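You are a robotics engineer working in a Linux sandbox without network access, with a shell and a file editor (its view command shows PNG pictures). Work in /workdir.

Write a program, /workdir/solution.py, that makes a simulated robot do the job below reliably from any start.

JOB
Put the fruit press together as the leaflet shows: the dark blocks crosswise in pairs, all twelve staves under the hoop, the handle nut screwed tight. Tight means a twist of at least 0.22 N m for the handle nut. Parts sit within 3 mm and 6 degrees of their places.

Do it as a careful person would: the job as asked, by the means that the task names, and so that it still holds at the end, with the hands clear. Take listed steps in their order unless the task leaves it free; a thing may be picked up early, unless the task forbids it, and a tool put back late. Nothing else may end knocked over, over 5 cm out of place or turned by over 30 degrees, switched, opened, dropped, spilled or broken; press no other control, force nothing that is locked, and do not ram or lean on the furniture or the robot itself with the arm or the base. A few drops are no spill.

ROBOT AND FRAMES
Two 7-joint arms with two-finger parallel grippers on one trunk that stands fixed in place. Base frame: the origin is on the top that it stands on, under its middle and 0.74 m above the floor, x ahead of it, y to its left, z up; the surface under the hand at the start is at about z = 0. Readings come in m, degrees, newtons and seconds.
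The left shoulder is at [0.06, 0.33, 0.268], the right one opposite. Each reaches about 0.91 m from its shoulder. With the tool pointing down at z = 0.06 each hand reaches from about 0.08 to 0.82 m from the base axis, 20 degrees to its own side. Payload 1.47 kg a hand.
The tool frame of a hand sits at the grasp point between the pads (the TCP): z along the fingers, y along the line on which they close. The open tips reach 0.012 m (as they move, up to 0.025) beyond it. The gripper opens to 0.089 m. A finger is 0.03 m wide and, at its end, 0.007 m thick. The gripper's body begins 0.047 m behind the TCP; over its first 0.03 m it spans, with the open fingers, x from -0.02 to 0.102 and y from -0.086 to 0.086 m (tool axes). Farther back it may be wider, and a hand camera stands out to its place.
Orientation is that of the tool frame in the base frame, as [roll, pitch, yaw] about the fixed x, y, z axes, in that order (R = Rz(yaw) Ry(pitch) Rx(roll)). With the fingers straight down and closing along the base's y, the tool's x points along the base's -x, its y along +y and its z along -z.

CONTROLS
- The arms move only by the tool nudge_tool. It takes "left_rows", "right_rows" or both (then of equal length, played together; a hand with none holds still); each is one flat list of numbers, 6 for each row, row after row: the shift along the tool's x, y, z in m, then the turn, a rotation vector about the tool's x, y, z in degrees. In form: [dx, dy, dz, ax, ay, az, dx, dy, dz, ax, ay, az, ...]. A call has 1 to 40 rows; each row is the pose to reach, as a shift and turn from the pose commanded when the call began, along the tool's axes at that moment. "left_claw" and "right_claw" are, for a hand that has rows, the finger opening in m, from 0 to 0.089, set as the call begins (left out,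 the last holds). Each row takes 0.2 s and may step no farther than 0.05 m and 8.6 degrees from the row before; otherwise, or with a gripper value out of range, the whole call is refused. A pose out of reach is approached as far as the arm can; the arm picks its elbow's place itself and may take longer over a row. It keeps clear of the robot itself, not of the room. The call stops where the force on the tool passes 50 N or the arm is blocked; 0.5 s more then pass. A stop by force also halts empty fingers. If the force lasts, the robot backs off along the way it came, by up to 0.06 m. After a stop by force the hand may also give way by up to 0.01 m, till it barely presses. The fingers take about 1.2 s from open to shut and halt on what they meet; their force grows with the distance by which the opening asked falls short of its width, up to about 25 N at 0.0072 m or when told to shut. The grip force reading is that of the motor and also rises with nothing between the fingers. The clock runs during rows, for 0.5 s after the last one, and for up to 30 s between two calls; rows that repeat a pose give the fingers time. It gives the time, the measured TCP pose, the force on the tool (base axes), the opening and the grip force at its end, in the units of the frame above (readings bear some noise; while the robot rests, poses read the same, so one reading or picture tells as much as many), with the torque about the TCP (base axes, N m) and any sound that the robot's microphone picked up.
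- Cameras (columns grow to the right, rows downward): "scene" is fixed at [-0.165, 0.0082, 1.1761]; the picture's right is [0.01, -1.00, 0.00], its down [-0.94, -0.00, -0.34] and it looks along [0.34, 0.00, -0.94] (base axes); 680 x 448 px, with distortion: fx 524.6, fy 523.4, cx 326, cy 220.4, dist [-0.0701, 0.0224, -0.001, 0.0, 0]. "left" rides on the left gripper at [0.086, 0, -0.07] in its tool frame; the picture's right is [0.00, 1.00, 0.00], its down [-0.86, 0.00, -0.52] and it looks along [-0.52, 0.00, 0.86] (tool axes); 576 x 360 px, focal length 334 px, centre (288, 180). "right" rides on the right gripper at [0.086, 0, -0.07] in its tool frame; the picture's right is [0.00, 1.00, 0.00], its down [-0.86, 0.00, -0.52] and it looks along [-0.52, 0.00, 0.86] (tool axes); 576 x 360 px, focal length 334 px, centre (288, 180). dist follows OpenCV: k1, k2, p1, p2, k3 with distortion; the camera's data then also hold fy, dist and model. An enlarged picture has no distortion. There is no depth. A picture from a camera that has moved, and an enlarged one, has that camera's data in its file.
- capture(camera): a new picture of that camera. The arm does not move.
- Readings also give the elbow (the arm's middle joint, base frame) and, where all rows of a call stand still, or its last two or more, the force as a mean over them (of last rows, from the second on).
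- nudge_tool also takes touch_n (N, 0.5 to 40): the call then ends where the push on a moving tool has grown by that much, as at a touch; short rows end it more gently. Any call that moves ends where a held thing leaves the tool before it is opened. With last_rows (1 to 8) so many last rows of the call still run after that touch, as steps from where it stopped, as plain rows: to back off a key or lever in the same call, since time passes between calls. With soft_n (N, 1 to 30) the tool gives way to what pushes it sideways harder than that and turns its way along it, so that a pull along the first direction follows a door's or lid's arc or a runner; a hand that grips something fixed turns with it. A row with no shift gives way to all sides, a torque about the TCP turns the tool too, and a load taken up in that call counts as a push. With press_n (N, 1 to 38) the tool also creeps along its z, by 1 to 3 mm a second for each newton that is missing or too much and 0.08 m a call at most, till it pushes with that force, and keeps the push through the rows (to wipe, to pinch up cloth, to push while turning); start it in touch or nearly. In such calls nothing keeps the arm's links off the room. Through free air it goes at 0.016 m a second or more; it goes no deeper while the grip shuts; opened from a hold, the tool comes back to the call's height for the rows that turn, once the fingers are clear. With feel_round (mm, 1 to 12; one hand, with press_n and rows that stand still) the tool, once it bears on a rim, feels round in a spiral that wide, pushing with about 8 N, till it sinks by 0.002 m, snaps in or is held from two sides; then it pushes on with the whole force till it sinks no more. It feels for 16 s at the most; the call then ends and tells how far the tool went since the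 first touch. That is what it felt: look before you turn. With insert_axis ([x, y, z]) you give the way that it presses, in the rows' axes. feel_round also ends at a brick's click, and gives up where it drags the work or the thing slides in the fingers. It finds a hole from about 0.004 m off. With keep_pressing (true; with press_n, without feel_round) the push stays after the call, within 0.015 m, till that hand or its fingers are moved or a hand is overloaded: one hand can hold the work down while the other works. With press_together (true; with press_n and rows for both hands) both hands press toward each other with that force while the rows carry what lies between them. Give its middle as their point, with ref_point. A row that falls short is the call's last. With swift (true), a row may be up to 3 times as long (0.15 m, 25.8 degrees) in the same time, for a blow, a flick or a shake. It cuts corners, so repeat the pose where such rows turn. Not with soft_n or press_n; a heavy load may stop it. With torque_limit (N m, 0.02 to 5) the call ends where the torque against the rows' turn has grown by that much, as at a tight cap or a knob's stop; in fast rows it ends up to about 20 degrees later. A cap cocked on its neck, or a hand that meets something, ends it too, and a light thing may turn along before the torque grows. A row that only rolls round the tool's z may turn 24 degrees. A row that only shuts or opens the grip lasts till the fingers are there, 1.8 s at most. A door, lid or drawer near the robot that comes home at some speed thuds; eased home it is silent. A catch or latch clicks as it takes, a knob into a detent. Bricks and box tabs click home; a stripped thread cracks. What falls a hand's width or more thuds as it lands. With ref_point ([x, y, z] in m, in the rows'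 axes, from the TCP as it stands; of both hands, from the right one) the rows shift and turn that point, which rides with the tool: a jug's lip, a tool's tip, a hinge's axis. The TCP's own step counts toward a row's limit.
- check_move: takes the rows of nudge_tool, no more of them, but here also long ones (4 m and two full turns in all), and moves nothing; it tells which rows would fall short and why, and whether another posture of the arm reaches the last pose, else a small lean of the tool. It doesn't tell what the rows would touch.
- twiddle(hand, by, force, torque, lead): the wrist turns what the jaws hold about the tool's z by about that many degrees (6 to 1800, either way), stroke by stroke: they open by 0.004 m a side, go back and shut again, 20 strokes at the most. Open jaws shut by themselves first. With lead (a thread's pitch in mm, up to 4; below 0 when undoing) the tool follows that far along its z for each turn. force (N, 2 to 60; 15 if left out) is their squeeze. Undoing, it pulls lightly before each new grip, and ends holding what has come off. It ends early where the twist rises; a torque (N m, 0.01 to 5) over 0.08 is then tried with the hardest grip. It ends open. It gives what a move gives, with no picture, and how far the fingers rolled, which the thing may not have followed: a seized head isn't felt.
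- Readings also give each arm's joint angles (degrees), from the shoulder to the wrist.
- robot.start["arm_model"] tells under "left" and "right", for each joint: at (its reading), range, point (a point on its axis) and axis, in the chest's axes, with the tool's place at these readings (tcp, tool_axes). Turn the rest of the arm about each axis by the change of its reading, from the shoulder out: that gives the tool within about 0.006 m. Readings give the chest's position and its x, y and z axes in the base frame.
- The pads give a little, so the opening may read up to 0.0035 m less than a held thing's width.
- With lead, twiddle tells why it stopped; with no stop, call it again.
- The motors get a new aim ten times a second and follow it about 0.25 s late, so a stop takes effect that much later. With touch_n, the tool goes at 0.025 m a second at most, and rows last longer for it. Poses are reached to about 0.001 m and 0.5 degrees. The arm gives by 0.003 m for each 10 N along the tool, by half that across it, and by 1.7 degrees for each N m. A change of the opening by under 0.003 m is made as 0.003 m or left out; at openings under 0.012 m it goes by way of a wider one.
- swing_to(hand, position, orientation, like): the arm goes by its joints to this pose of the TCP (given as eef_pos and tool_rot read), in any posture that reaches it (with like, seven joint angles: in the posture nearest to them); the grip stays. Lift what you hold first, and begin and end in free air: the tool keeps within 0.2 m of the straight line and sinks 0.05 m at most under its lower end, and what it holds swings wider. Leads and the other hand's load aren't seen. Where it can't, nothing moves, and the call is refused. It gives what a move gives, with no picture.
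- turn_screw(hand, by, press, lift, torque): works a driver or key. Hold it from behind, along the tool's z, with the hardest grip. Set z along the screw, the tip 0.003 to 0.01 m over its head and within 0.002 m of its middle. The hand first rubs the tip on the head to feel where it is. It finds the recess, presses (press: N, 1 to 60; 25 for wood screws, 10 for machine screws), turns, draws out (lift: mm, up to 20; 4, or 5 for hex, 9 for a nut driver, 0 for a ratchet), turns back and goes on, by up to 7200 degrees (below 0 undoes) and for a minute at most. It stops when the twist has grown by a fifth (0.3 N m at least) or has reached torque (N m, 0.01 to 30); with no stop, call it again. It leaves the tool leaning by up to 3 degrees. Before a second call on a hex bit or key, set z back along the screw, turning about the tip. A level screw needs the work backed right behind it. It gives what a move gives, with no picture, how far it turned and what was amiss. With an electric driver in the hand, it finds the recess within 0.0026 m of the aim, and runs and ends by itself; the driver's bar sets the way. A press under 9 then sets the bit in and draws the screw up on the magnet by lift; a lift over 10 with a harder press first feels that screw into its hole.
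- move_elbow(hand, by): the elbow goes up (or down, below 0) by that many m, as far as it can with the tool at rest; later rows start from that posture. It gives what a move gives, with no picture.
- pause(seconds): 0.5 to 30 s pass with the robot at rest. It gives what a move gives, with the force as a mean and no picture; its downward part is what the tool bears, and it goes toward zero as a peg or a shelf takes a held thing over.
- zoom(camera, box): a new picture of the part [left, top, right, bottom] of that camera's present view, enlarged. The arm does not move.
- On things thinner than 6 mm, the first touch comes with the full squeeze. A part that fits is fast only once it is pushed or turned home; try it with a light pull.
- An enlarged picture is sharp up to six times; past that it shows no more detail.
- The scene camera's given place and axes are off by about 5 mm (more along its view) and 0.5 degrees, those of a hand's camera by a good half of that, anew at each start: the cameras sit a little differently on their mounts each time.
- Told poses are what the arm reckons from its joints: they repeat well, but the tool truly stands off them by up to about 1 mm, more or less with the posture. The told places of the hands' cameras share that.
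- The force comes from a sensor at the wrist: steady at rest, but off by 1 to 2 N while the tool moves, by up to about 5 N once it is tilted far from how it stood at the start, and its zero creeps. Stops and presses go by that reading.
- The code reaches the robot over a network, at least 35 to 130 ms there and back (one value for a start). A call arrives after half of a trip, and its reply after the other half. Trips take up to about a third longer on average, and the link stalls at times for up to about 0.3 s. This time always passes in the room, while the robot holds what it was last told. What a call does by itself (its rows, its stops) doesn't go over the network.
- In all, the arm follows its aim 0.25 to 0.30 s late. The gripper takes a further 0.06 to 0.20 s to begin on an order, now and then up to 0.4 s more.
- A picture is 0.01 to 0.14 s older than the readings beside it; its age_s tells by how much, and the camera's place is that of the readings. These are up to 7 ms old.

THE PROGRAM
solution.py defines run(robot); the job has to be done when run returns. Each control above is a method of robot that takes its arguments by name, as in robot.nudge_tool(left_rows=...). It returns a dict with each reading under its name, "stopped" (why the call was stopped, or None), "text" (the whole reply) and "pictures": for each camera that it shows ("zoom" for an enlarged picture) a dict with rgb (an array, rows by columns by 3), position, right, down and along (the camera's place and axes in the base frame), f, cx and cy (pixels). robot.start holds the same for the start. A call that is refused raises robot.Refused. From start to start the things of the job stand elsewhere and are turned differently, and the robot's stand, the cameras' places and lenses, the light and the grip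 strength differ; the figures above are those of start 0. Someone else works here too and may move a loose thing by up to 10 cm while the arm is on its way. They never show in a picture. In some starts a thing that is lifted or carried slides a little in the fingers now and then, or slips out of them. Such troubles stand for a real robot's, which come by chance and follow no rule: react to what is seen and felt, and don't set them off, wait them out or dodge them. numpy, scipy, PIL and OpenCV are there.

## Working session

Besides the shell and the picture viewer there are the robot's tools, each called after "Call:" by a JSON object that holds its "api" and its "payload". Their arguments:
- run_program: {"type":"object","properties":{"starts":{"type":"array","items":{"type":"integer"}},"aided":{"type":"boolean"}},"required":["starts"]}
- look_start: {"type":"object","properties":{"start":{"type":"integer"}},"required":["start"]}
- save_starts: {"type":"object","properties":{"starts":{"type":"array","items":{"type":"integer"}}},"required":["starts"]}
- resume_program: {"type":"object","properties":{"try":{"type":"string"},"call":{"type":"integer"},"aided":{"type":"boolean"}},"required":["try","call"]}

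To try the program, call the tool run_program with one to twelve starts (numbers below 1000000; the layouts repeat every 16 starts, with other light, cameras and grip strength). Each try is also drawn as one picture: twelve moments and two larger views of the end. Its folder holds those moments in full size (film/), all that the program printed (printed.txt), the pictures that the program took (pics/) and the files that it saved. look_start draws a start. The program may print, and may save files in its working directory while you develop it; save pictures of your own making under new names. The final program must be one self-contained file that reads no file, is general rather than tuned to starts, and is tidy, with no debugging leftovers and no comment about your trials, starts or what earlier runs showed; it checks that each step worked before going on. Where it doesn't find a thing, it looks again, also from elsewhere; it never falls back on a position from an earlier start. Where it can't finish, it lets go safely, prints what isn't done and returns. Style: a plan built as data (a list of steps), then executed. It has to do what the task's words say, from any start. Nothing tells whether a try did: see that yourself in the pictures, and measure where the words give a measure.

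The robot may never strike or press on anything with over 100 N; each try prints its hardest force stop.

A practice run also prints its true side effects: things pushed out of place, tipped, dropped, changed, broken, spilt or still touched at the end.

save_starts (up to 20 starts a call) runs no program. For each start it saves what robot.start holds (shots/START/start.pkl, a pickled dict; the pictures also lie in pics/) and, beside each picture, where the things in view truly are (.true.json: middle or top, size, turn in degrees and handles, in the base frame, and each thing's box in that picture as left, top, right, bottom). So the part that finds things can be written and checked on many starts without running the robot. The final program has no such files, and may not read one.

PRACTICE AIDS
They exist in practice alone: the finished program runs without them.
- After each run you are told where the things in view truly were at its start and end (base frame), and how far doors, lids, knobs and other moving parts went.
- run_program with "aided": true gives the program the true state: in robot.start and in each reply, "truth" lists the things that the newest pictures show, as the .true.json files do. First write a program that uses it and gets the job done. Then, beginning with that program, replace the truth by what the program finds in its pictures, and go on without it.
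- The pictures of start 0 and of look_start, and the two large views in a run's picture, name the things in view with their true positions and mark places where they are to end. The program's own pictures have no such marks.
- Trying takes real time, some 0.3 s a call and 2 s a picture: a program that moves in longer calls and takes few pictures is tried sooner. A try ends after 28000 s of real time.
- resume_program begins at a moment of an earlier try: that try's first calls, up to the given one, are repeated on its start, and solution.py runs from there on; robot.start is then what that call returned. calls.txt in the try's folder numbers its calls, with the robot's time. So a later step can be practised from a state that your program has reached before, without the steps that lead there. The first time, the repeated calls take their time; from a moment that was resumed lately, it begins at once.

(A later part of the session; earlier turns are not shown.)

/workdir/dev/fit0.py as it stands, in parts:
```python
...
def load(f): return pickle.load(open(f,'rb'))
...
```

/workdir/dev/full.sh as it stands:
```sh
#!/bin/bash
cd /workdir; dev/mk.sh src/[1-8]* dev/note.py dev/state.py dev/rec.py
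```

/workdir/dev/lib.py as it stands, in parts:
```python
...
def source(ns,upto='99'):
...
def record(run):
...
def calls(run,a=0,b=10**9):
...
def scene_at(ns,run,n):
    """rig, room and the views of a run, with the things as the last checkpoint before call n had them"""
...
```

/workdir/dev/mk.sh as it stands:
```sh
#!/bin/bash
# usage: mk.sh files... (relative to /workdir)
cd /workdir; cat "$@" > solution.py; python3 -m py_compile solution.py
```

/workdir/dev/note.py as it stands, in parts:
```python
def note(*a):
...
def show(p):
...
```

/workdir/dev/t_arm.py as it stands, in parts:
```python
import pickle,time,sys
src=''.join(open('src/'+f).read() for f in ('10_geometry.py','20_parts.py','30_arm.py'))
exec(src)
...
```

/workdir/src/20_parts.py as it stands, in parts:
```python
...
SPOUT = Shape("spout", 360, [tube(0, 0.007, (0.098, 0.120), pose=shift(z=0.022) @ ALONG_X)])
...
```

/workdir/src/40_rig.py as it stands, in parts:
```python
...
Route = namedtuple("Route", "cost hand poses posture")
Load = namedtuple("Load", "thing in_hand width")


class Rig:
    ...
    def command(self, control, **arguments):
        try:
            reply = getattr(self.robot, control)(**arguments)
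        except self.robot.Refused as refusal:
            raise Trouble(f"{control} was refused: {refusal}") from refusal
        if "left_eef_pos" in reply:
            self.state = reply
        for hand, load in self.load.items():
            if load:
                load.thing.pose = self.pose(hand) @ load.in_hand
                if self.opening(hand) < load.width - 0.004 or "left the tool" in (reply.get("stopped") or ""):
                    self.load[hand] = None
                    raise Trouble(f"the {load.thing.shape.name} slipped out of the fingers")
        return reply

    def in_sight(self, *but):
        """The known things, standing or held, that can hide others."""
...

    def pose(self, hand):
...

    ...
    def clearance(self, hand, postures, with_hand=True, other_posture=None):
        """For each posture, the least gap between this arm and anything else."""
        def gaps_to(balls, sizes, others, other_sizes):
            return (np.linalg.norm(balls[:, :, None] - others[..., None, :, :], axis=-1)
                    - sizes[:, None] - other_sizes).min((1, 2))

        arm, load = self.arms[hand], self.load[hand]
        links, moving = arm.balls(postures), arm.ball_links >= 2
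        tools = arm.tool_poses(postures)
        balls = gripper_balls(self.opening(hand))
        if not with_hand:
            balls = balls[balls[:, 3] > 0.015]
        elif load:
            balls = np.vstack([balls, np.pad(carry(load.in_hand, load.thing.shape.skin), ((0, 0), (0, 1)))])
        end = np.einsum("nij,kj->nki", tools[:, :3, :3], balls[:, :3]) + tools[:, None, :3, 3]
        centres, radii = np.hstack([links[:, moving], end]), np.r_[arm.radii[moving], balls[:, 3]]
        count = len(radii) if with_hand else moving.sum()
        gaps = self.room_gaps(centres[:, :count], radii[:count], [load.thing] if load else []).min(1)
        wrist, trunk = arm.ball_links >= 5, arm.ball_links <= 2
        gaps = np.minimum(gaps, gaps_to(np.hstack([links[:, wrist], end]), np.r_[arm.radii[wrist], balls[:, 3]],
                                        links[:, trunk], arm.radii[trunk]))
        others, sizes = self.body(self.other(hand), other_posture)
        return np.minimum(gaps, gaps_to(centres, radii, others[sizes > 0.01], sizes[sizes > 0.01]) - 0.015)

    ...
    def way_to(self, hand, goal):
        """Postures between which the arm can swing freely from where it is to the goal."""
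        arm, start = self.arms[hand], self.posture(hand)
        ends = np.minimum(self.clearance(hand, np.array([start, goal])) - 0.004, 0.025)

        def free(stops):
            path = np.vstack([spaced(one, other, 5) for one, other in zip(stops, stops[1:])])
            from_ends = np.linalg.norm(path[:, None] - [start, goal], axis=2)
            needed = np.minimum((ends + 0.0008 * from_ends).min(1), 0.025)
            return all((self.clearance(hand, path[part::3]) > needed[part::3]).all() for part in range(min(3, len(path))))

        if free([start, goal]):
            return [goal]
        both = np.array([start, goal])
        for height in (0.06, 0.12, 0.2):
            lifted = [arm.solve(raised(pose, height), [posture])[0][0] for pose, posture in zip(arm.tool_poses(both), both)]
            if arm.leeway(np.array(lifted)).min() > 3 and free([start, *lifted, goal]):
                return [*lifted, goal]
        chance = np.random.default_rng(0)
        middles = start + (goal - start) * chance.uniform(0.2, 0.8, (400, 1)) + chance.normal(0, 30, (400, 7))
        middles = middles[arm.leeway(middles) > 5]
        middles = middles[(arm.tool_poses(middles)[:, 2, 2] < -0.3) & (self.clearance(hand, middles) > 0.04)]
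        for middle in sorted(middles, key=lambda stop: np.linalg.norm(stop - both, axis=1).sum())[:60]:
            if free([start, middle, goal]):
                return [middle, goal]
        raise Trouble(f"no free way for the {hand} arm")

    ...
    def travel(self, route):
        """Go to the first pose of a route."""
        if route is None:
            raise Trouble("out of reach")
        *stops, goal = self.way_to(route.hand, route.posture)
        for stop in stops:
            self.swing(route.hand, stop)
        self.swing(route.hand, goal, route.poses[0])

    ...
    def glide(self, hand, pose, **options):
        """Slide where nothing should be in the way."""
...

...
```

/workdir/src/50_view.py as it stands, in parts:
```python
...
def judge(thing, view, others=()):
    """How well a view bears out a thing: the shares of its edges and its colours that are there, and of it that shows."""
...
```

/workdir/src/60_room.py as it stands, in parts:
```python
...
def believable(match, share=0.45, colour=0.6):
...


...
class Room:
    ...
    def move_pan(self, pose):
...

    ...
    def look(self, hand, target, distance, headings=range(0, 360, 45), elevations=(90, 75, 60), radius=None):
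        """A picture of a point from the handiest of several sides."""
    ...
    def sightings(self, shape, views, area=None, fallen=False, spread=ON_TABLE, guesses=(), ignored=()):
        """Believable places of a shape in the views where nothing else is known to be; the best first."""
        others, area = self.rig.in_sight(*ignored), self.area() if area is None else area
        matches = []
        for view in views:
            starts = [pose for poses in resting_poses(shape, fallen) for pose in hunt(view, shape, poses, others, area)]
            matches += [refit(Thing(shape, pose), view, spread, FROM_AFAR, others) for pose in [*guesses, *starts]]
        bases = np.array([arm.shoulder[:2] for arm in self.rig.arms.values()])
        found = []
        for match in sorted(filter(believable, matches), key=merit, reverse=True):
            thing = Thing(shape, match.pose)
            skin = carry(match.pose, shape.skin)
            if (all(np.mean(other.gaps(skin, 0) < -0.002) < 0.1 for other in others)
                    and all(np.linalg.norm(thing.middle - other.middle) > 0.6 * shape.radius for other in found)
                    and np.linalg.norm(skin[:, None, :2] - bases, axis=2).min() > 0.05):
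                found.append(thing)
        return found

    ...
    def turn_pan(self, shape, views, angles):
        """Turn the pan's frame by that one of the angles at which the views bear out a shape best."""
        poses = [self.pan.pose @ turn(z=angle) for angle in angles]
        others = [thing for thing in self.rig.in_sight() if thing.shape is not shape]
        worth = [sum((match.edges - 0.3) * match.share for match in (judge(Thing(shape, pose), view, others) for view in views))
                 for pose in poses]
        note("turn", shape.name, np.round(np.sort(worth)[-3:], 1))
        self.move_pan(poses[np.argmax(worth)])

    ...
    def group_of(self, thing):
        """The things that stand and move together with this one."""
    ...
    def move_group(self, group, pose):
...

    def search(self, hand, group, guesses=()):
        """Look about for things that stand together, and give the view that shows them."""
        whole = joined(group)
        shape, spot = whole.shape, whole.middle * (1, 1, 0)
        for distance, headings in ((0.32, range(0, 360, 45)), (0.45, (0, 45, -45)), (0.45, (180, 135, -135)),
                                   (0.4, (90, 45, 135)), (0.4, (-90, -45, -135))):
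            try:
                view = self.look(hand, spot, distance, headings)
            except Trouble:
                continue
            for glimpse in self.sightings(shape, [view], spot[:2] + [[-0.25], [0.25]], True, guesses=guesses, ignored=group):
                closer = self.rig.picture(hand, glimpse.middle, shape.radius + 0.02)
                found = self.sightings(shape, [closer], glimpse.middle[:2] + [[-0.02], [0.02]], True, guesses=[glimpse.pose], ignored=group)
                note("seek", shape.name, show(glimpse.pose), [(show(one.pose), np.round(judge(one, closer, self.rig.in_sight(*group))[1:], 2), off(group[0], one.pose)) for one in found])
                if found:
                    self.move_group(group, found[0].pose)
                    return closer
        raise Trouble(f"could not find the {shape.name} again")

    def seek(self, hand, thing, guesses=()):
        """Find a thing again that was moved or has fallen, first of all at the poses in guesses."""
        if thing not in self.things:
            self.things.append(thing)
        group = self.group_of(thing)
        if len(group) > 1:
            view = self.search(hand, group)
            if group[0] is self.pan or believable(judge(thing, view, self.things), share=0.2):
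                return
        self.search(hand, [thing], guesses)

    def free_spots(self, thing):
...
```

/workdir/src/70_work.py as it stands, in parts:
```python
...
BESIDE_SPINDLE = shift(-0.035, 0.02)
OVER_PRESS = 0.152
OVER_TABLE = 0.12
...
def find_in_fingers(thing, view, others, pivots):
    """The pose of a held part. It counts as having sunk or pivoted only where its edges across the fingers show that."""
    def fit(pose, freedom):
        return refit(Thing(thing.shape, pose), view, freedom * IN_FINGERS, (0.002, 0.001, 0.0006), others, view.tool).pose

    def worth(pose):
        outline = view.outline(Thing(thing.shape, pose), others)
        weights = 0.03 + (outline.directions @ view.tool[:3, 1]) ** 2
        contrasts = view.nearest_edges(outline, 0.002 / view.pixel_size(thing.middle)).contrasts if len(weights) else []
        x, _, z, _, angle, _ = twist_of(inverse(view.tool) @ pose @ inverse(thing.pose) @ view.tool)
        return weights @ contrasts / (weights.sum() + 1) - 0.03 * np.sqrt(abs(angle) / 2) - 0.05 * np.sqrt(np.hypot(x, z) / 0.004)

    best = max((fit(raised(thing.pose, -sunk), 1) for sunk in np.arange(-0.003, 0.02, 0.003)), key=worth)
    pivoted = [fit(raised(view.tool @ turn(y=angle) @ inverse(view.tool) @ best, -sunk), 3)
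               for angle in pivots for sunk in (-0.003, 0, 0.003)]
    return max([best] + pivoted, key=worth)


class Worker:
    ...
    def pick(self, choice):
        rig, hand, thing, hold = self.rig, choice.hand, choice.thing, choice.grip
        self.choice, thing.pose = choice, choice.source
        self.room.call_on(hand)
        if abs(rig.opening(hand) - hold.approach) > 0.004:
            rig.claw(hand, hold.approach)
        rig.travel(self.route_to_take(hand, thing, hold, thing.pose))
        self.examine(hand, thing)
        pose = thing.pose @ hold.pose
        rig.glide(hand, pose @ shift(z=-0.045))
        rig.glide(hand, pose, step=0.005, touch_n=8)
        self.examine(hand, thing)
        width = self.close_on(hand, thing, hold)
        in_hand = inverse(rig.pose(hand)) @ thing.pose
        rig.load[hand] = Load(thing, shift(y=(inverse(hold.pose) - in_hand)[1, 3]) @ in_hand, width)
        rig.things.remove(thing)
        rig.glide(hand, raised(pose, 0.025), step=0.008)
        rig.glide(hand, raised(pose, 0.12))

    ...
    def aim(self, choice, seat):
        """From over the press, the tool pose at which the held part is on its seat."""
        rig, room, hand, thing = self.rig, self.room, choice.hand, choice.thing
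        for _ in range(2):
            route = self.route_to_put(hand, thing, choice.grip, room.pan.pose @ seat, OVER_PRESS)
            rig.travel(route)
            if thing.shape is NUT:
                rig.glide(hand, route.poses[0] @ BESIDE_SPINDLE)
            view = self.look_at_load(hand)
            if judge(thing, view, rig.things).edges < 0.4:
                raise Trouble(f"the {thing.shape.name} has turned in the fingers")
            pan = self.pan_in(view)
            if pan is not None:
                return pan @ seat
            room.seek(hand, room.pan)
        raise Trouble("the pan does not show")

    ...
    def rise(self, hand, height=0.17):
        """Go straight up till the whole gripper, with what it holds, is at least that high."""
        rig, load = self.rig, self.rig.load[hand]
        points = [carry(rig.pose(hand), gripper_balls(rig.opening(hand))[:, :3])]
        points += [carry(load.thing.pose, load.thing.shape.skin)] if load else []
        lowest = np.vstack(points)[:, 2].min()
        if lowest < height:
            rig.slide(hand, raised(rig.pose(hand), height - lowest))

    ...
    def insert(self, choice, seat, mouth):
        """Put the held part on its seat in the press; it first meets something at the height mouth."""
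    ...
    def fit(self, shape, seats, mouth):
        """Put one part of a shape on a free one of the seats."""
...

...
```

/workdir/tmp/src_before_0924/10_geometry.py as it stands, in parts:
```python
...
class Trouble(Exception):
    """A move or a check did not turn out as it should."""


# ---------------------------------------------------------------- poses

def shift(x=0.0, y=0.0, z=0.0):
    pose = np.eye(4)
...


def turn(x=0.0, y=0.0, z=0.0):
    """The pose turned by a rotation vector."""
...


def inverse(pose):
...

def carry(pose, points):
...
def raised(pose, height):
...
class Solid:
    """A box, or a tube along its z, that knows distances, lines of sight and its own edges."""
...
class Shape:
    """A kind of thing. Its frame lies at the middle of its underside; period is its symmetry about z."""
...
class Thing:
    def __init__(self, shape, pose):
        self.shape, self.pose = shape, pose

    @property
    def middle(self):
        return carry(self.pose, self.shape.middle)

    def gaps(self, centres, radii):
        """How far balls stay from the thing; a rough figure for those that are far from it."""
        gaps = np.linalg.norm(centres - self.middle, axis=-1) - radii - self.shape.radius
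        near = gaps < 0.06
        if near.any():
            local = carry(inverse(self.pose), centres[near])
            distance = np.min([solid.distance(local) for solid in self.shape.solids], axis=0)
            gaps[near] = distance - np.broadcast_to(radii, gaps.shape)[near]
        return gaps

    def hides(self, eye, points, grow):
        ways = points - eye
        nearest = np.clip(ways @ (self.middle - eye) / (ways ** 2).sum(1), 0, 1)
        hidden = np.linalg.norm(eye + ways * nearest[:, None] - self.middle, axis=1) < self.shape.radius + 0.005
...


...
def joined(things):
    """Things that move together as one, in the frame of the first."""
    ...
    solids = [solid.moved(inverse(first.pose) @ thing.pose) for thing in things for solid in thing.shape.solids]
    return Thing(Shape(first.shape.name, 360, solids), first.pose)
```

View /workdir/tmp/a.png

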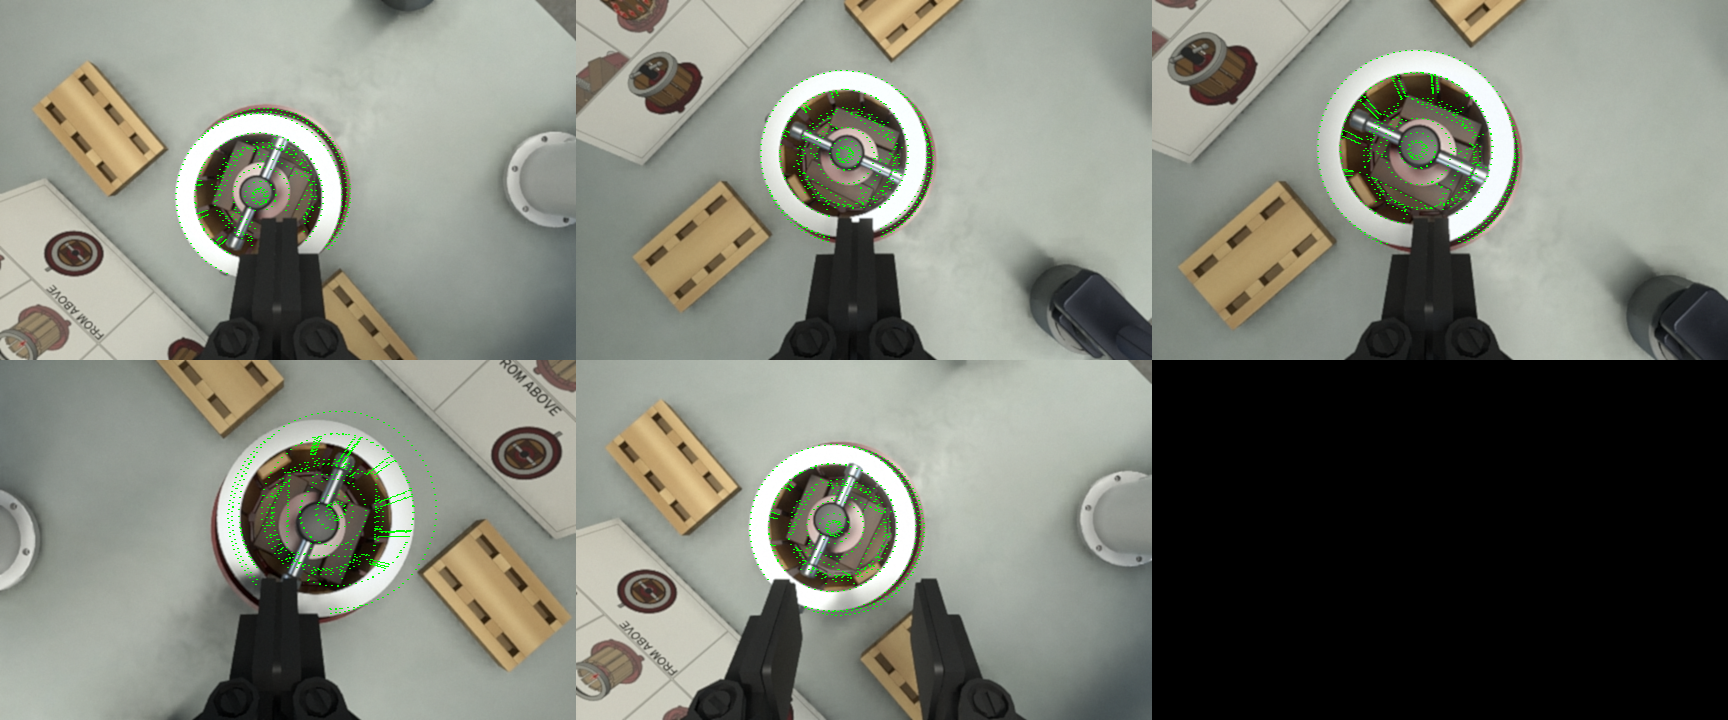

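```bash
cd /workdir; ls runs/022_start41 | head -50; tail -c 1500 runs/022_start41/printed.txt; grep -h "placed" runs/022_start41/notes.txt runs/022_start44/notes.txt | cut -c1-140 | awk 'NR%1==0' | tail -42
```

```text
calls.pkl
calls.txt
film
film.png
notes.txt
pics
printed.txt
solution.py
state_01_36.pkl
state_02_60.pkl
state_03_83.pkl
state_04_107.pkl
state_05_129.pkl
state_06_172.pkl
state_07_198.pkl
state_08_220.pkl
state_09_242.pkl
state_10_264.pkl
state_11_286.pkl
state_12_310.pkl
state_13_333.pkl
state_14_357.pkl
state_15_379.pkl
state_16_401.pkl
state_17_423.pkl
state_18_442.pkl
state_19_464.pkl
state_20_492.pkl
state_21_557.pkl
state_22_663.pkl
[129] == shift block left 0.43 0
[492] == shift nut right 0.93 0
[510] == shift nut right 1.04 0
[531] TROUBLE the nut is not where it was
The handle nut is down and bore a twist of 0.43 N m.
The press is put together.
calls 665 real 1711 cpu 135
[60] placed (0.4 1.0 0.4 | 0.2 -0.1 0.0) [0.96 0.95 0.79] T?
[83] placed (0.0 0.4 -0.2 | -0.0 0.0 0.0) [0.95 0.99 1.  ] T[-0.4 -0.8 0.2 tilt 0/0]
[107] placed (0.6 -0.5 0.3 | 0.0 0.0 0.0) [0.94 0.96 0.84] T[-1.1 -0.7 0.2 tilt 0/0]
[129] placed (0.6 0.1 0.4 | -0.0 0.2 -0.4) [0.92 0.98 1.  ] T[-27.6 29.6 25.6 tilt 0/0]
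[172] placed (0.5 -0.0 0.0 | -0.0 -0.2 0.2) [0.97 1.   0.88] T[-0.0 0.9 0.4 tilt 0/0]
[198] placed (-0.4 -0.2 0.1 | -0.0 -0.1 -0.0) [1.   1.   0.81] T?
[220] placed (0.4 -0.9 1.0 | -0.1 -0.0 0.5) [0.97 0.88 1.  ] T[-1.4 0.5 0.1 tilt 0/0]
[242] placed (-0.3 -1.0 0.6 | -0.1 -0.2 -0.4) [0.97 0.94 1.  ] T[0.2 0.3 -0.1 tilt 0/0]
[264] placed (-0.1 1.4 0.2 | 0.1 -0.0 -0.4) [0.85 0.9  1.  ] T[1.1 1.1 0.3 tilt 0/0]
[286] placed (0.5 0.8 -0.3 | 0.2 -0.2 0.0) [0.81 1.   1.  ] T[0.9 -0.2 0.5 tilt 0/0]
[310] placed (-0.4 0.1 0.3 | -0.1 0.2 0.5) [0.86 0.99 1.  ] T[1.1 -1.2 0.2 tilt 0/0]
[333] placed (-0.4 -0.2 0.2 | 0.0 0.3 0.2) [0.98 1.   0.65] T[1.4 -1.9 0.3 tilt 0/0]
[357] placed (-0.2 -0.6 0.1 | 0.0 -0.0 -0.6) [0.89 1.   1.  ] T[0.9 -1.5 0.4 tilt 0/0]
[379] placed (0.9 0.0 0.1 | -0.0 -0.5 0.0) [0.93 1.   0.65] T[0.2 -0.8 0.4 tilt 0/0]
[401] placed (-1.0 -0.1 0.1 | -0.1 0.6 -0.3) [0.92 1.   0.65] T[0.8 -0.2 0.1 tilt 0/0]
[423] placed (0.7 -0.6 0.1 | 0.1 -0.1 -0.1) [0.97 1.   0.38] T[-0.2 -0.1 0.0 tilt 0/0]
[442] placed (0.3 -0.7 0.2 | 0.1 0.2 0.6) [0.93 1.   0.64] T[-0.6 0.8 -0.1 tilt 0/0]
[464] placed (0.7 -0.1 0.1 | 0.0 0.3 0.4) [0.86 1.   0.65] T[-1.0 -0.4 -0.2 tilt 0/0]
[490] placed (1.0 -1.4 1.2 | -0.4 -0.2 0.0) [0.92 1.   0.7 ] T?
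[492] placed (0.1 -0.7 0.3 | 0.1 0.1 -0.0) [0.88 1.   0.88] T?
[557] placed (0.4 -0.2 0.6 | -0.2 -0.3 -0.1) [0.84 0.97 1.  ] T?
[60] placed (1.0 -0.2 2.2 | 0.0 -0.1 -0.0) [0.97 0.9  0.47] T?
[62] placed (0.9 -0.3 0.4 | 0.2 -0.0 0.0) [0.96 0.95 0.74] T?
[85] placed (0.6 0.3 -0.1 | 0.0 0.1 0.1) [0.94 0.98 0.84] T[0.2 0.1 0.5 tilt 0/0]
[105] placed (0.5 0.5 -0.1 | -0.1 -0.2 0.4) [0.88 0.89 1.  ] T[-58.2 -0.1 0.6 tilt 0/0]
[130] placed (-0.7 0.2 -0.4 | 0.1 0.1 -0.7) [0.81 1.   1.  ] T[0.1 0.3 0.0 tilt 0/0]
[153] placed (-0.5 0.6 -0.7 | 0.0 0.5 -0.2) [0.95 1.   1.  ] T[0.9 0.7 1.0 tilt 0/0]
[176] placed (-0.7 0.3 1.4 | 0.0 -0.0 -0.0) [1.   0.96 0.69] T?
[197] placed (-0.1 0.6 -0.2 | 0.2 0.3 0.1) [0.96 0.99 1.  ] T[1.4 -0.8 -0.2 tilt 0/0]
[219] placed (-0.1 -1.2 0.3 | 0.0 0.3 0.3) [0.96 1.   1.  ] T[0.8 0.2 -0.0 tilt 0/0]
[241] placed (0.1 -1.0 0.4 | -0.1 -0.1 0.6) [0.93 0.97 1.  ] T[0.3 0.2 -0.0 tilt 0/0]
[263] placed (-0.3 0.5 0.0 | -0.1 0.0 0.5) [0.82 0.93 1.  ] T[-0.1 -0.9 0.2 tilt 0/0]
[285] placed (-0.3 -0.2 -0.2 | 0.0 0.1 1.0) [0.82 0.96 1.  ] T[0.0 -0.4 0.2 tilt 0/0]
[309] placed (-0.4 -0.7 0.1 | 0.0 0.2 0.2) [0.97 1.   0.64] T[0.1 0.5 0.2 tilt 0/0]
[331] placed (0.3 -1.3 0.7 | -0.1 -0.0 0.4) [0.96 0.96 1.  ] T[0.2 -0.1 0.1 tilt 0/0]
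[353] placed (0.7 -0.0 -0.0 | -0.0 -0.4 0.5) [0.72 0.97 0.66] T[-0.6 -0.8 0.4 tilt 0/0]
[374] placed (0.4 -0.4 0.3 | 0.0 0.1 1.4) [0.86 1.   0.65] T[-1.0 -0.3 -0.1 tilt 0/0]
[396] placed (-0.8 -0.6 -0.0 | 0.1 0.5 -0.2) [0.95 1.   0.48] T[-0.8 0.9 -0.1 tilt 0/0]
[420] placed (-0.3 -1.2 0.5 | -0.0 -0.0 0.3) [0.96 0.95 1.  ] T[0.1 0.5 0.0 tilt 0/0]
[444] placed (-0.9 -0.1 0.1 | 0.0 0.3 0.5) [0.77 1.   0.66] T[0.4 -0.5 0.2 tilt 0/0]
[470] placed (-1.6 -0.9 1.0 | -0.2 -0.3 0.0) [0.86 1.   0.73] T?
[472] placed (-2.2 -0.0 0.0 | 0.1 0.1 -0.0) [0.77 1.   0.87] T?
```

```bash
cd /workdir; export OMP_NUM_THREADS=1 OPENBLAS_NUM_THREADS=1; python3 -c "
import sys;sys.path.insert(0,'dev')
from lib import *
for run,N in (('runs/022_start44',(472,543)),('runs/022_start41',(492,))):
  n=0
  for name,k,rep in record(run)[1:]:
    if not isinstance(rep,dict): continue
    n+=1
    if n in N:
      seen=set()
      for t in rep['truth']:
        if t['name'] not in seen: print(n,{a:b for a,b in t.items() if a not in('box',)})
        seen.add(t['name'])
calls('runs/022_start44',452,472)
" | cut -c1-260; grep "^\[4[5-7][0-9]\]" runs/022_start44/notes.txt
```

```text
472 {'name': 'press pan', 'centre': [0.318, 0.08, 0.068], 'size': [0.206, 0.223, 0.135], 'yaw': -90.0, 'tilt': 0, 'foot_top_z': [0.0, 0.135]}
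472 {'name': 'oak stave', 'centre': [0.276, 0.022, 0.08], 'size': [0.01, 0.028, 0.1], 'yaw': -120.0, 'tilt': 0, 'foot_top_z': [0.03, 0.13]}
472 {'name': 'dark press block', 'centre': [0.31, 0.108, 0.085], 'size': [0.074, 0.022, 0.026], 'yaw': 0.0, 'tilt': 0, 'foot_top_z': [0.072, 0.098]}
543 {'name': 'press pan', 'centre': [0.343, 0.073, 0.068], 'size': [0.206, 0.223, 0.135], 'yaw': -72.0, 'tilt': 0, 'foot_top_z': [0.0, 0.135]}
543 {'name': 'oak stave', 'centre': [0.321, 0.006, 0.08], 'size': [0.01, 0.028, 0.1], 'yaw': -103.0, 'tilt': 2, 'foot_top_z': [0.03, 0.13]}
543 {'name': 'dark press block', 'centre': [0.325, 0.098, 0.085], 'size': [0.074, 0.022, 0.026], 'yaw': 19.0, 'tilt': 0, 'foot_top_z': [0.072, 0.098]}
492 {'name': 'press pan', 'centre': [0.368, 0.13, 0.068], 'size': [0.206, 0.223, 0.135], 'yaw': -90.0, 'tilt': 0, 'foot_top_z': [0.0, 0.135]}
492 {'name': 'oak stave', 'centre': [0.418, 0.096, 0.08], 'size': [0.01, 0.028, 0.1], 'yaw': -30.0, 'tilt': 0, 'foot_top_z': [0.03, 0.13]}
492 {'name': 'dark press block', 'centre': [0.36, 0.159, 0.085], 'size': [0.074, 0.022, 0.026], 'yaw': -180.0, 'tilt': 0, 'foot_top_z': [0.072, 0.098]}
452 capture l
453 nudge l {'left_claw': 0.0} [0.2188, -0.0582, 0.0283] [-179.6, -0.3, 0.7] F [-0.5, 0.9, -0.8] w 0.0204 737.5 
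454 nudge l  [0.2186, -0.0586, 0.0536] [-179.9, 0.1, 0.6] F [-0.6, -0.8, -3.3] w 0.0204 739.2 
455 nudge l  [0.2194, -0.0585, 0.1492] [-179.7, -0.3, 0.6] F [-0.6, -0.2, -3.7] w 0.0204 740.8 
456 swing l  [0.2196, -0.0584, 0.2097] [-179.7, -0.3, 0.5] F [-0.5, -0.5, -3.8] w 0.0204 741.9 
457 swing l  [0.3099, 0.1486, 0.2406] [-179.9, 0.0, 0.0] F [-0.5, -0.3, -3.4] w 0.0204 744.1 
458 swing l  [0.3105, 0.1489, 0.1811] [-179.9, 0.0, 0.0] F [-0.7, -0.2, -3.6] w 0.0204 745.9 
459 capture l
460 nudge l  [0.3094, 0.1496, 0.1776] [179.5, 1.1, 0.5] F [-0.7, -0.2, -3.7] w 0.0204 748.4 
461 nudge l  [0.3091, 0.1483, 0.1771] [179.5, 1.2, 0.0] F [-1.0, -0.6, -4.2] w 0.0204 749.6 
462 nudge l  [0.3103, 0.1495, 0.178] [179.4, 1.1, 0.0] F [-0.4, -0.3, -3.6] w 0.0204 750.5 
463 nudge l {'touch_n': 4} [0.3092, 0.1492, 0.1658] [179.8, 1.2, 0.5] F [-0.5, -0.3, -3.6] w 0.0204 751.9 
464 nudge l  [0.3099, 0.1501, 0.1663] [179.4, 1.2, 0.0] F [-0.6, -0.2, -3.7] w 0.0204 752.9 
465 nudge l  [0.3094, 0.1487, 0.1651] [179.4, 0.9, 0.0] F [-0.5, -0.4, -3.5] w 0.0204 753.9 
466 nudge l  [0.3101, 0.1497, 0.1652] [179.7, 0.9, 0.5] F [-0.8, -0.4, -3.6] w 0.0204 754.8 
467 nudge l {'touch_n': 5} [0.3104, 0.1483, 0.1439] [179.6, 0.9, 0.1] F [-0.8, -0.3, -3.1] w 0.0204 757.0 stopped in row 8 (left hand): the force on the tool changed by as much as was asked; the commanded pose now lies on the row's line, as far along as the to
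468 nudge l {'left_claw': 0.03} [0.3112, 0.1479, 0.1441] [179.6, 0.9, 0.1] F [-0.5, -0.6, -0.9] w 0.03 758.4 
469 nudge l  [0.3105, 0.1484, 0.1918] [179.6, 0.9, 0.1] F [-0.7, -0.2, -1.1] w 0.03 759.6 
470 capture l
471 swing l  [0.3416, 0.0797, 0.2806] [-179.8, -6.0, 0.1] F [-0.4, -0.3, -1.1] w 0.03 762.1 
472 zoom l
[452] examine hoop (0.4 -0.5 -0.2 | -0.5 -0.4 0.0) [0.81 1.   0.53]
[459] in hand (-0.3 0.1 -0.4 | -0.9 -0.2 0.0) [0.93 1.   0.48] T?
[459] pan (0.0 -0.2 -0.0 | 0.0 -0.1 0.1) [0.81 0.99 0.18]
[467] lower (-0.9 -0.7 0.2 | -0.2 -0.1 -0.1) [-0.8 -0.3 -3.1]
[470] pan (0.2 -0.0 -0.0 | -0.0 -0.1 0.2) [0.77 0.97 0.17]
[470] placed (-1.6 -0.9 1.0 | -0.2 -0.3 0.0) [0.86 1.   0.73] T?
[472] pan (-0.2 0.1 -0.2 | -0.1 -0.0 -0.1) [0.64 0.86 0.31]
[472] placed (-2.2 -0.0 0.0 | 0.1 0.1 -0.0) [0.77 1.   0.87] T?
[472] STEP 20 set the handle nut on the spindle 762
[472] == shift nut left 2.74 6
[475] examine nut (0.1 -0.9 1.0 | 0.2 0.1 -1.0) [0.7  0.87 1.  ]
[478] examine nut (-0.3 2.1 0.6 | 1.6 0.2 2.0) [0.8  0.73 1.  ]
```

```bash
cd /workdir; rm -rf tmp/src_before_23; cp -r src tmp/src_before_23; python3 - <<'E'
import re
def sub(f,a,b,n=1):
    s=open('src/'+f).read(); assert s.count(a)>=1,(f,a); assert n==0 or s.count(a)==n,(f,a,s.count(a)); open('src/'+f,'w').write(s.replace(a,b))
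sub('10_geometry.py','''    """A move or a check did not turn out as it should."""
''','''    """A move or a check did not turn out as it should."""


class OutOfReach(Trouble):
    """A move was not begun, as the arm can't make it."""
''')
sub('40_rig.py','raise Trouble(f"{control} was refused','raise OutOfReach(f"{control} was refused')
sub('40_rig.py','raise Trouble(f"no free way','raise OutOfReach(f"no free way')
sub('40_rig.py','raise Trouble("out of reach")','raise OutOfReach("a place is out of reach")')
sub('40_rig.py','''            balls = np.vstack([balls, np.pad(carry(load.in_hand, load.thing.shape.skin), ((0, 0), (0, 1)))])
''','''            balls = np.vstack([balls, np.insert(carry(load.in_hand, load.thing.shape.skin), 3, ROOM_TO_SLIDE, axis=1)])
''')
sub('40_rig.py','''Load = namedtuple("Load", "thing in_hand width")
''','''Load = namedtuple("Load", "thing in_hand width")
ROOM_TO_SLIDE = 0.012
''')
sub('70_work.py','OVER_PRESS = 0.152','OVER_PRESS = 0.17')
sub('70_work.py','''    best = max((fit(raised(thing.pose, -sunk), 1) for sunk in np.arange(-0.003, 0.02, 0.003)), key=worth)
''','''    depth = thing.skin[:, 2].max() - view.fingers.skin[:, 2].min()
    best = max((fit(raised(thing.pose, -sunk), 1) for sunk in np.arange(-0.003, max(depth, 0.003), 0.003)), key=worth)
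''')
sub('10_geometry.py','''    def gaps(self, centres, radii):
''','''    @property
    def skin(self):
        return carry(self.pose, self.shape.skin)

    def gaps(self, centres, radii):
''')
sub('60_room.py','skin = carry(match.pose, shape.skin)','skin = thing.skin')
sub('70_work.py','[carry(load.thing.pose, load.thing.shape.skin)] if load','[load.thing.skin] if load')
sub('70_work.py','if judge(thing, view, rig.things).edges < 0.4:','if judge(thing, view, rig.things).edges < 0.55:')
sub('70_work.py','rig.glide(hand, raised(pose, 0.12))','rig.glide(hand, raised(pose, 0.13))')
sub('60_room.py','''                view = self.look(hand, spot, distance, headings)
            except Trouble:''','''                view = self.look(hand, spot, distance, headings, (70, 60, 80))
            except OutOfReach:''')
sub('60_room.py','''    def search(self, hand, group, guesses=()):
        """Look about for things that stand together, and give the view that shows them."""
        whole = joined(group)
        shape, spot = whole.shape, whole.middle * (1, 1, 0)
''','''    def search(self, hand, group, shape, guesses=()):
        """Look about for things that stand together and make up a shape, and give the view that shows them."""
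        spot = carry(group[0].pose, shape.middle) * (1, 1, 0)
''')
sub('60_room.py','''        if len(group) > 1:
            view = self.search(hand, group)
            if group[0] is self.pan or believable(judge(thing, view, self.things), share=0.2):
                return
        self.search(hand, [thing], guesses)
''','''        whole = joined(group).shape
        if group[0] is self.pan:
            view = self.search(hand, group, round_parts(whole))
            self.turn_pan(whole, [view], range(0, 360, 2))
        elif len(group) == 1 or not believable(judge(thing, self.search(hand, group, whole), self.things), share=0.2):
            self.search(hand, [thing], thing.shape, guesses)
''')
sub('60_room.py','''        others = [thing for thing in self.rig.in_sight() if thing.shape is not shape]
''','''        others = self.rig.in_sight(*[] if shape is SPOUT else self.group_of(self.pan))
''')
sub('10_geometry.py','''    return Thing(Shape(first.shape.name, 360, solids), first.pose)
''','''    return Thing(Shape(first.shape.name, 360, solids), first.pose)


def round_parts(shape):
    """A shape that is known by the edges of its tubes alone, whichever way it is turned."""
    return Shape(shape.name, 0, [Solid(solid.pose, solid.half, None, solid.bore, solid.drawn and solid.bore is not None)
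                                 for solid in shape.solids])
''')
E
cat > dev/t_seek2.py <<'E'
import sys;sys.path.insert(0,'/workdir/dev')
from lib import *
ns=globals();source(ns);exec(open('/workdir/dev/note.py').read())
run=sys.argv[1];ims=[]
for n in map(int,sys.argv[2:]):
    rig,room,V=scene_at(ns,run,n);n=min(V,key=lambda k:abs(k-n) if V[k].focal<340 else 999)
    group=room.group_of(room.pan);whole=joined(group);was=room.pan.pose.copy()
    room.move_pan(shift(.05,-.06)@was@turn(z=23))
    v=V[n];t=time.time();sh=round_parts(whole.shape)
    f=room.sightings(sh,[v],room.pan.pose[:2,3]+[[-.25],[.25]],True,ignored=group)
    print(n,len(group),round(time.time()-t,1),[(show(x.pose),np.round(judge(x,v,rig.in_sight(*group))[1:],2)) for x in f])
    if f:
        room.move_group(group,f[0].pose);room.turn_pan(whole.shape,[v],range(0,360,2));print('  ',show(inverse(was)@room.pan.pose),round(time.time()-t,1))
E
export OMP_NUM_THREADS=1 OPENBLAS_NUM_THREADS=1; python3 dev/t_seek2.py runs/022_start44 543 545 547 549 558 60 153 263 420 470
```

```text
543 20 1.2 []
545 20 1.1 [('(339.0 72.7 -0.2 | -0.0 -0.0 2.0)', array([0.62, 1.  , 0.9 ]))]
[0] turn pan [0.3 0.3 0.3]
   (28.9 -7.3 -0.2 | -0.0 -0.0 13.6) 10.2
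547 20 1.1 [('(339.0 72.9 -0.2 | -0.0 -0.0 1.9)', array([0.64, 1.  , 0.88]))]
[0] turn pan [0.2 0.2 0.2]
   (28.9 -7.1 -0.2 | -0.0 -0.0 13.5) 10.2
549 20 1.0 []
558 20 0.9 [('(339.1 73.2 -0.1 | -0.0 -0.0 0.9)', array([0.7 , 1.  , 0.96]))]
[0] turn pan [0.3 0.3 0.3]
   (29.1 -6.8 -0.1 | -0.0 -0.0 12.6) 10.1
60 1 0.8 [('(309.5 80.1 -0.3 | -0.0 0.0 2.6)', array([0.98, 1.  , 0.57]))]
[0] turn pan [0.3 0.3 0.3]
   (0.5 0.2 -0.3 | -0.0 0.0 -59.5) 6.3
153 6 0.9 [('(308.8 80.1 0.2 | 0.0 0.0 -2.5)', array([0.9 , 1.  , 0.82]))]
[0] turn pan [0.4 0.4 0.4]
   (-0.2 0.1 0.2 | 0.0 -0.0 179.4) 9.1
263 11 0.8 [('(310.2 80.1 -0.1 | -0.1 0.1 0.5)', array([0.89, 1.  , 0.74]))]
[0] turn pan [0.4 0.4 0.4]
   (-0.1 0.2 -0.1 | -0.2 -0.2 -179.9) 10.5
420 18 0.8 [('(309.7 80.4 0.1 | -0.1 0.1 -0.2)', array([0.69, 1.  , 0.7 ]))]
[0] turn pan [0.3 0.3 0.3]
   (-0.1 0.5 0.1 | -0.1 0.1 -0.2) 11.5
470 19 0.9 []
```

```bash
cd /workdir; cat > dev/ed.py <<'E'
def sub(f,a,b,n=1):
    import glob
    f=glob.glob('/workdir/src/'+f+'*')[0]
    s=open(f).read(); assert s.count(a)>=1,(f,a); assert n==0 or s.count(a)==n,(f,a,s.count(a)); open(f,'w').write(s.replace(a,b))
E
python3 - <<'E'
import sys;sys.path.insert(0,'dev')
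from ed import sub
sub('10','''def round_parts(shape):
    """A shape that is known by the edges of its tubes alone, whichever way it is turned."""
    return Shape(shape.name, 0, [Solid(solid.pose, solid.half, None, solid.bore, solid.drawn and solid.bore is not None)
                                 for solid in shape.solids])
''','''def known_by(shape, tubes):
    """A shape that shows only the edges of its tubes, which tell its place, or of its boxes, which tell its heading."""
    return Shape(shape.name, 0 if tubes else 360, [
        Solid(solid.pose, solid.half, None, solid.bore, solid.drawn and tubes == (solid.bore is not None), solid.rounding)
        for solid in shape.solids])
''')
sub('60','''            view = self.search(hand, group, round_parts(whole))
            self.turn_pan(whole, [view], range(0, 360, 2))
''','''            view = self.search(hand, group, known_by(whole, tubes=True))
            self.turn_pan(Shape(whole.name, 360, known_by(whole, tubes=False).solids + SPOUT.solids), [view], range(-44, 45))
''')
E
sed -i 's/round_parts(whole.shape)/known_by(whole.shape,True)/; s/room.turn_pan(whole.shape,\[v\],range(0,360,2))/room.turn_pan(Shape("pan",360,known_by(whole.shape,False).solids+SPOUT.solids),[v],range(-44,45))/' dev/t_seek2.py
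export OMP_NUM_THREADS=1 OPENBLAS_NUM_THREADS=1; python3 dev/t_seek2.py runs/022_start44 545 547 558 60 153 263 420 331; sed -n '/def search/,/def free_spots/p' src/60*
```

```text
545 20 1.1 [('(339.0 72.7 -0.2 | -0.0 -0.0 2.0)', array([0.62, 1.  , 0.9 ]))]
[0] turn pan [0.2 0.2 0.2]
   (28.9 -7.3 -0.2 | -0.0 -0.0 13.6) 3.7
547 20 1.1 [('(339.0 72.9 -0.2 | -0.0 -0.0 1.8)', array([0.64, 1.  , 0.88]))]
[0] turn pan [0.1 0.1 0.1]
   (28.9 -7.1 -0.2 | -0.0 -0.0 14.5) 4.0
558 20 0.9 [('(339.1 73.2 -0.1 | -0.0 -0.0 0.9)', array([0.7 , 1.  , 0.96]))]
[0] turn pan [0.2 0.2 0.2]
   (29.1 -6.8 -0.1 | -0.0 -0.0 13.6) 3.4
60 1 0.8 [('(309.5 80.1 -0.3 | -0.0 0.0 2.6)', array([0.98, 1.  , 0.57]))]
[0] turn pan [0.2 0.2 0.2]
   (0.5 0.2 -0.3 | -0.0 0.0 0.5) 2.4
153 6 0.8 [('(308.8 80.1 0.2 | 0.0 0.0 -2.6)', array([0.9 , 1.  , 0.82]))]
[0] turn pan [0.3 0.3 0.4]
   (-0.2 0.1 0.2 | 0.0 0.0 0.3) 2.8
263 11 0.7 [('(310.2 80.1 -0.1 | -0.1 0.1 0.5)', array([0.89, 1.  , 0.74]))]
[0] turn pan [0.2 0.2 0.4]
   (-0.1 0.2 -0.1 | -0.1 0.1 0.1) 3.3
420 18 0.8 [('(309.7 80.4 0.1 | -0.1 0.1 -0.1)', array([0.69, 1.  , 0.7 ]))]
[0] turn pan [0.2 0.3 0.3]
   (-0.1 0.5 0.1 | -0.1 0.1 -0.2) 4.3
331 14 1.0 [('(309.8 80.6 -0.1 | -0.2 0.1 0.7)', array([0.76, 1.  , 0.7 ]))]
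[0] turn pan [0.2 0.3 0.4]
   (-0.1 0.4 -0.1 | -0.2 0.1 0.2) 4.2
    def search(self, hand, group, shape, guesses=()):
        """Look about for things that stand together and make up a shape, and give the view that shows them."""
        spot = carry(group[0].pose, shape.middle) * (1, 1, 0)
        for distance, headings in ((0.32, range(0, 360, 45)), (0.45, (0, 45, -45)), (0.45, (180, 135, -135)),
                                   (0.4, (90, 45, 135)), (0.4, (-90, -45, -135))):
            try:
                view = self.look(hand, spot, distance, headings, (70, 60, 80))
            except OutOfReach:
                continue
            for glimpse in self.sightings(shape, [view], spot[:2] + [[-0.25], [0.25]], True, guesses=guesses, ignored=group):
                closer = self.rig.picture(hand, glimpse.middle, shape.radius + 0.02)
                found = self.sightings(shape, [closer], glimpse.middle[:2] + [[-0.02], [0.02]], True, guesses=[glimpse.pose], ignored=group)
                note("seek", shape.name, show(glimpse.pose), [(show(one.pose), np.round(judge(one, closer, self.rig.in_sight(*group))[1:], 2), off(group[0], one.pose)) for one in found])
                if found:
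                    self.move_group(group, found[0].pose)
                    return closer
        raise Trouble(f"could not find the {shape.name} again")

    def seek(self, hand, thing, guesses=()):
        """Find a thing again that was moved or has fallen, first of all at the poses in guesses."""
        if thing not in self.things:
            self.things.append(thing)
        group = self.group_of(thing)
        whole = joined(group).shape
        if group[0] is self.pan:
            view = self.search(hand, group, known_by(whole, tubes=True))
            self.turn_pan(Shape(whole.name, 360, known_by(whole, tubes=False).solids + SPOUT.solids), [view], range(-44, 45))
        elif len(group) == 1 or not believable(judge(thing, self.search(hand, group, whole), self.things), share=0.2):
            self.search(hand, [thing], thing.shape, guesses)

    def free_spots(self, thing):
```

```bash
cd /workdir; export OMP_NUM_THREADS=1 OPENBLAS_NUM_THREADS=1; cat dev/t_plan.py; (timeout 570 python3 dev/t_plan.py "range(0,16,2)" 0 0 > tmp/p0.txt 2>&1 &  timeout 570 python3 dev/t_plan.py "range(1,16,2)" 0 0 > tmp/p1.txt 2>&1; wait); cut -c1-200 tmp/p0.txt tmp/p1.txt
```

```text
"""the whole plan on a kinematic stand-in, with the parts' places disturbed"""
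import sys;sys.path.insert(0,'/workdir/dev')
from lib import *
LOG=[]
def note(*a):
    if a[0] in('TROUBLE','== shift'): LOG.append(' '.join(map(str,a)))
    if a[0]=='==': LOG.append(f'{a[1][0]}{a[2][0]}{a[3]:.1f}/{a[4]}')
show=off=lambda *a:''
source(globals())
class W(Worker):
    def examine(s,h,t): pass
    def close_on(s,h,t,hold): return s.rig.claw(h,hold.width)
    def look_at_load(s,h): pass
    def aim(s,c,seat):
        r=s.route_to_put(c.hand,c.thing,c.grip,s.room.pan.pose@seat,OVER_PRESS);s.rig.travel(r);return s.room.pan.pose@seat
    def lower(s,h,goal,clear): s.rig.slide(h,goal@inverse(s.rig.load[h].in_hand));return True
    def check_seat(s,h,t,seat): s.room.seated[t]=seat
    def try_to_tighten(s,height):
        for k in range(4):
            n=s.choice.thing;s.turn_nut(s.choice.hand,n,STROKE);s.room.seated[n]=s.room.seated[n]@turn(z=-47);s.room.move_pan(s.room.pan.pose)
        return True
Room.seek=lambda *a:None
Fake.nudge_tool=(lambda f:lambda s,**k:dict(f(s,**k),stopped=None))(Fake.nudge_tool)
Fake.swing_to=(lambda f:lambda s,**k:dict(f(s,**k),stopped=None))(Fake.swing_to)
def trial(L,seed,move):
    rng=np.random.default_rng(seed);rig,room=fake_room(globals(),L);w=W.__new__(W);w.rig,w.room,w.choice,w.setbacks=rig,room,None,Counter()
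    for t in rig.things:
        if t.shape is LEAFLET and seed: t.pose=t.pose@shift(*rng.uniform(-.005,.005,2))
        if t.shape in(DISC,BLOCK,COLLAR,HOOP,NUT) and move:
            for _ in range(50):
                d=rng.uniform(-move,move,2);p=shift(*t.middle[:2])@shift(*d)@turn(z=rng.uniform(-40,40))@shift(*-t.middle[:2])@t.pose;sk=carry(p,t.shape.skin)
                if np.linalg.norm(d)<move and all(o.gaps(sk,0).min()>.012 for o in rig.things if o is not t) and min(np.linalg.norm(sk[:,:2]-a.shoulder[:2],axis=1).min() for a in rig.arms.values())>.09 and sk[:,1].min()>rig.side_wall+.02 and sk[:,0].min()>0: t.pose=p;break
    LOG.clear();t0=time.time();res='ok'
    for st in build_plan()[1:]:
        try: getattr(w,st.action.__name__)(*st.arguments)
        except Trouble as e:
            res=f'FAIL {st.text}: {e} '+str([(t.middle[:2].round(3),round(heading_of(t.pose))) for t in room.loose(st.arguments[0])] if st.action.__name__=='fit' else '');pickle.dump([(t.shape.name,t.pose,room.seated.get(t)) for t in rig.things],open(f'tmp/fail_{L}_{seed}.pkl','wb'));break
    out=[];[out.append(x) for x in LOG if not out or out[-1]!=x]
    print(L,seed,res,round(time.time()-t0),'|',' '.join(f'[{x}]' if ' ' in x else x for x in out if not (x[0]=='s' and ' ' not in x and float(x[2:5])<1.5)),flush=True)
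if __name__=='__main__':
    for L in eval(sys.argv[1]): trial(L,int(sys.argv[2]),float(sys.argv[3]))
0 0 ok 60 | dl0.8/0 bl0.4/0 bl0.9/1 bl1.1/1 bl1.8/3 cr1.1/1 hl1.0/0 [== shift nut right 0.91 0] nr0.4/0
2 0 ok 45 | dl1.0/0 bl0.3/0 bl0.8/1 bl1.6/3 bl2.0/4 cl0.6/0 hr0.9/0 [== shift nut left 2.08 2] nl0.9/0
4 0 ok 44 | dl1.1/0 bl0.7/1 bl1.5/1 bl1.6/3 bl1.9/3 cl0.6/1 hl0.5/0 [== shift nut left 1.09 2] nr1.5/0
6 0 ok 50 | dl0.8/0 bl0.6/1 bl0.6/0 bl0.8/1 cr1.1/1 hr1.5/0 [== shift nut right 1.55 2] nr0.4/0
8 0 ok 43 | dl0.9/0 bl0.5/0 bl0.6/1 bl0.9/3 bl2.0/3 cl0.5/1 hl0.3/0 [== shift nut right 2.56 6] [== shift nut right 0.88 2] nl1.1/0
10 0 ok 58 | dl0.8/0 bl0.9/1 br1.0/1 br0.8/1 br1.1/2 cr0.3/0 hr1.2/1 [== shift nut right 0.6 0] [== shift nut right 0.41 0] nr0.5/0
12 0 ok 62 | dr0.9/0 bl0.9/1 bl0.6/0 bl0.7/1 bl3.2/2 cr1.9/2 hl0.5/0 [== shift nut left 0.74 0] [== shift nut right 2.63 2] nr1.1/0
14 0 ok 51 | dr1.0/1 br0.6/2 bl1.0/0 bl0.5/1 bl0.5/0 cl0.7/1 hr0.9/0 [== shift nut right 0.63 0] nr0.4/0
1 0 ok 38 | dl0.8/0 bl0.3/0 bl0.5/1 bl0.6/1 bl1.5/3 cl0.9/1 hr0.9/0 [== shift nut right 0.58 0] [== shift nut right 0.38 0] nr0.4/0
3 0 ok 46 | dl1.1/0 bl0.3/0 bl0.8/1 br1.0/0 br0.5/1 cl0.8/0 hl0.9/0 [== shift nut right 1.67 2] nr0.4/0
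5 0 ok 45 | dl0.8/0 bl0.6/0 bl0.9/1 bl0.8/3 bl1.1/0 cl0.2/0 hr0.5/1 [== shift nut right 0.41 0] [== shift nut right 1.12 0] nr0.3/0
7 0 ok 45 | dl0.9/0 bl0.8/0 br1.2/0 bl1.3/3 bl1.8/3 cl0.7/1 hr0.3/0 [== shift nut right 2.08 2] nr0.3/0
9 0 ok 40 | dl1.1/0 bl0.4/0 bl0.8/1 bl0.9/0 bl0.9/3 cl0.6/1 hl0.3/0 [== shift nut left 2.26 2] nr0.8/0
11 0 ok 67 | dl0.8/0 bl0.5/0 bl1.0/1 bl1.4/0 bl1.3/3 cr1.1/1 hl1.0/0 [== shift nut right 1.05 2] nr0.4/0
13 0 ok 61 | dr0.9/0 br0.4/0 bl0.9/0 bl0.6/1 bl1.1/0 cr1.8/2 hl0.4/0 [== shift nut left 1.52 2] nr0.7/0
15 0 ok 63 | dl0.9/0 bl0.6/1 bl0.8/2 bl1.0/3 br1.2/1 cr0.8/1 hl0.4/0 [== shift nut right 0.91 0] nr0.3/0
```

```bash
cd /workdir; dev/full.sh; wc -l solution.py; python3 -m py_compile solution.py && echo built
```

```text
1791 solution.py
built
```

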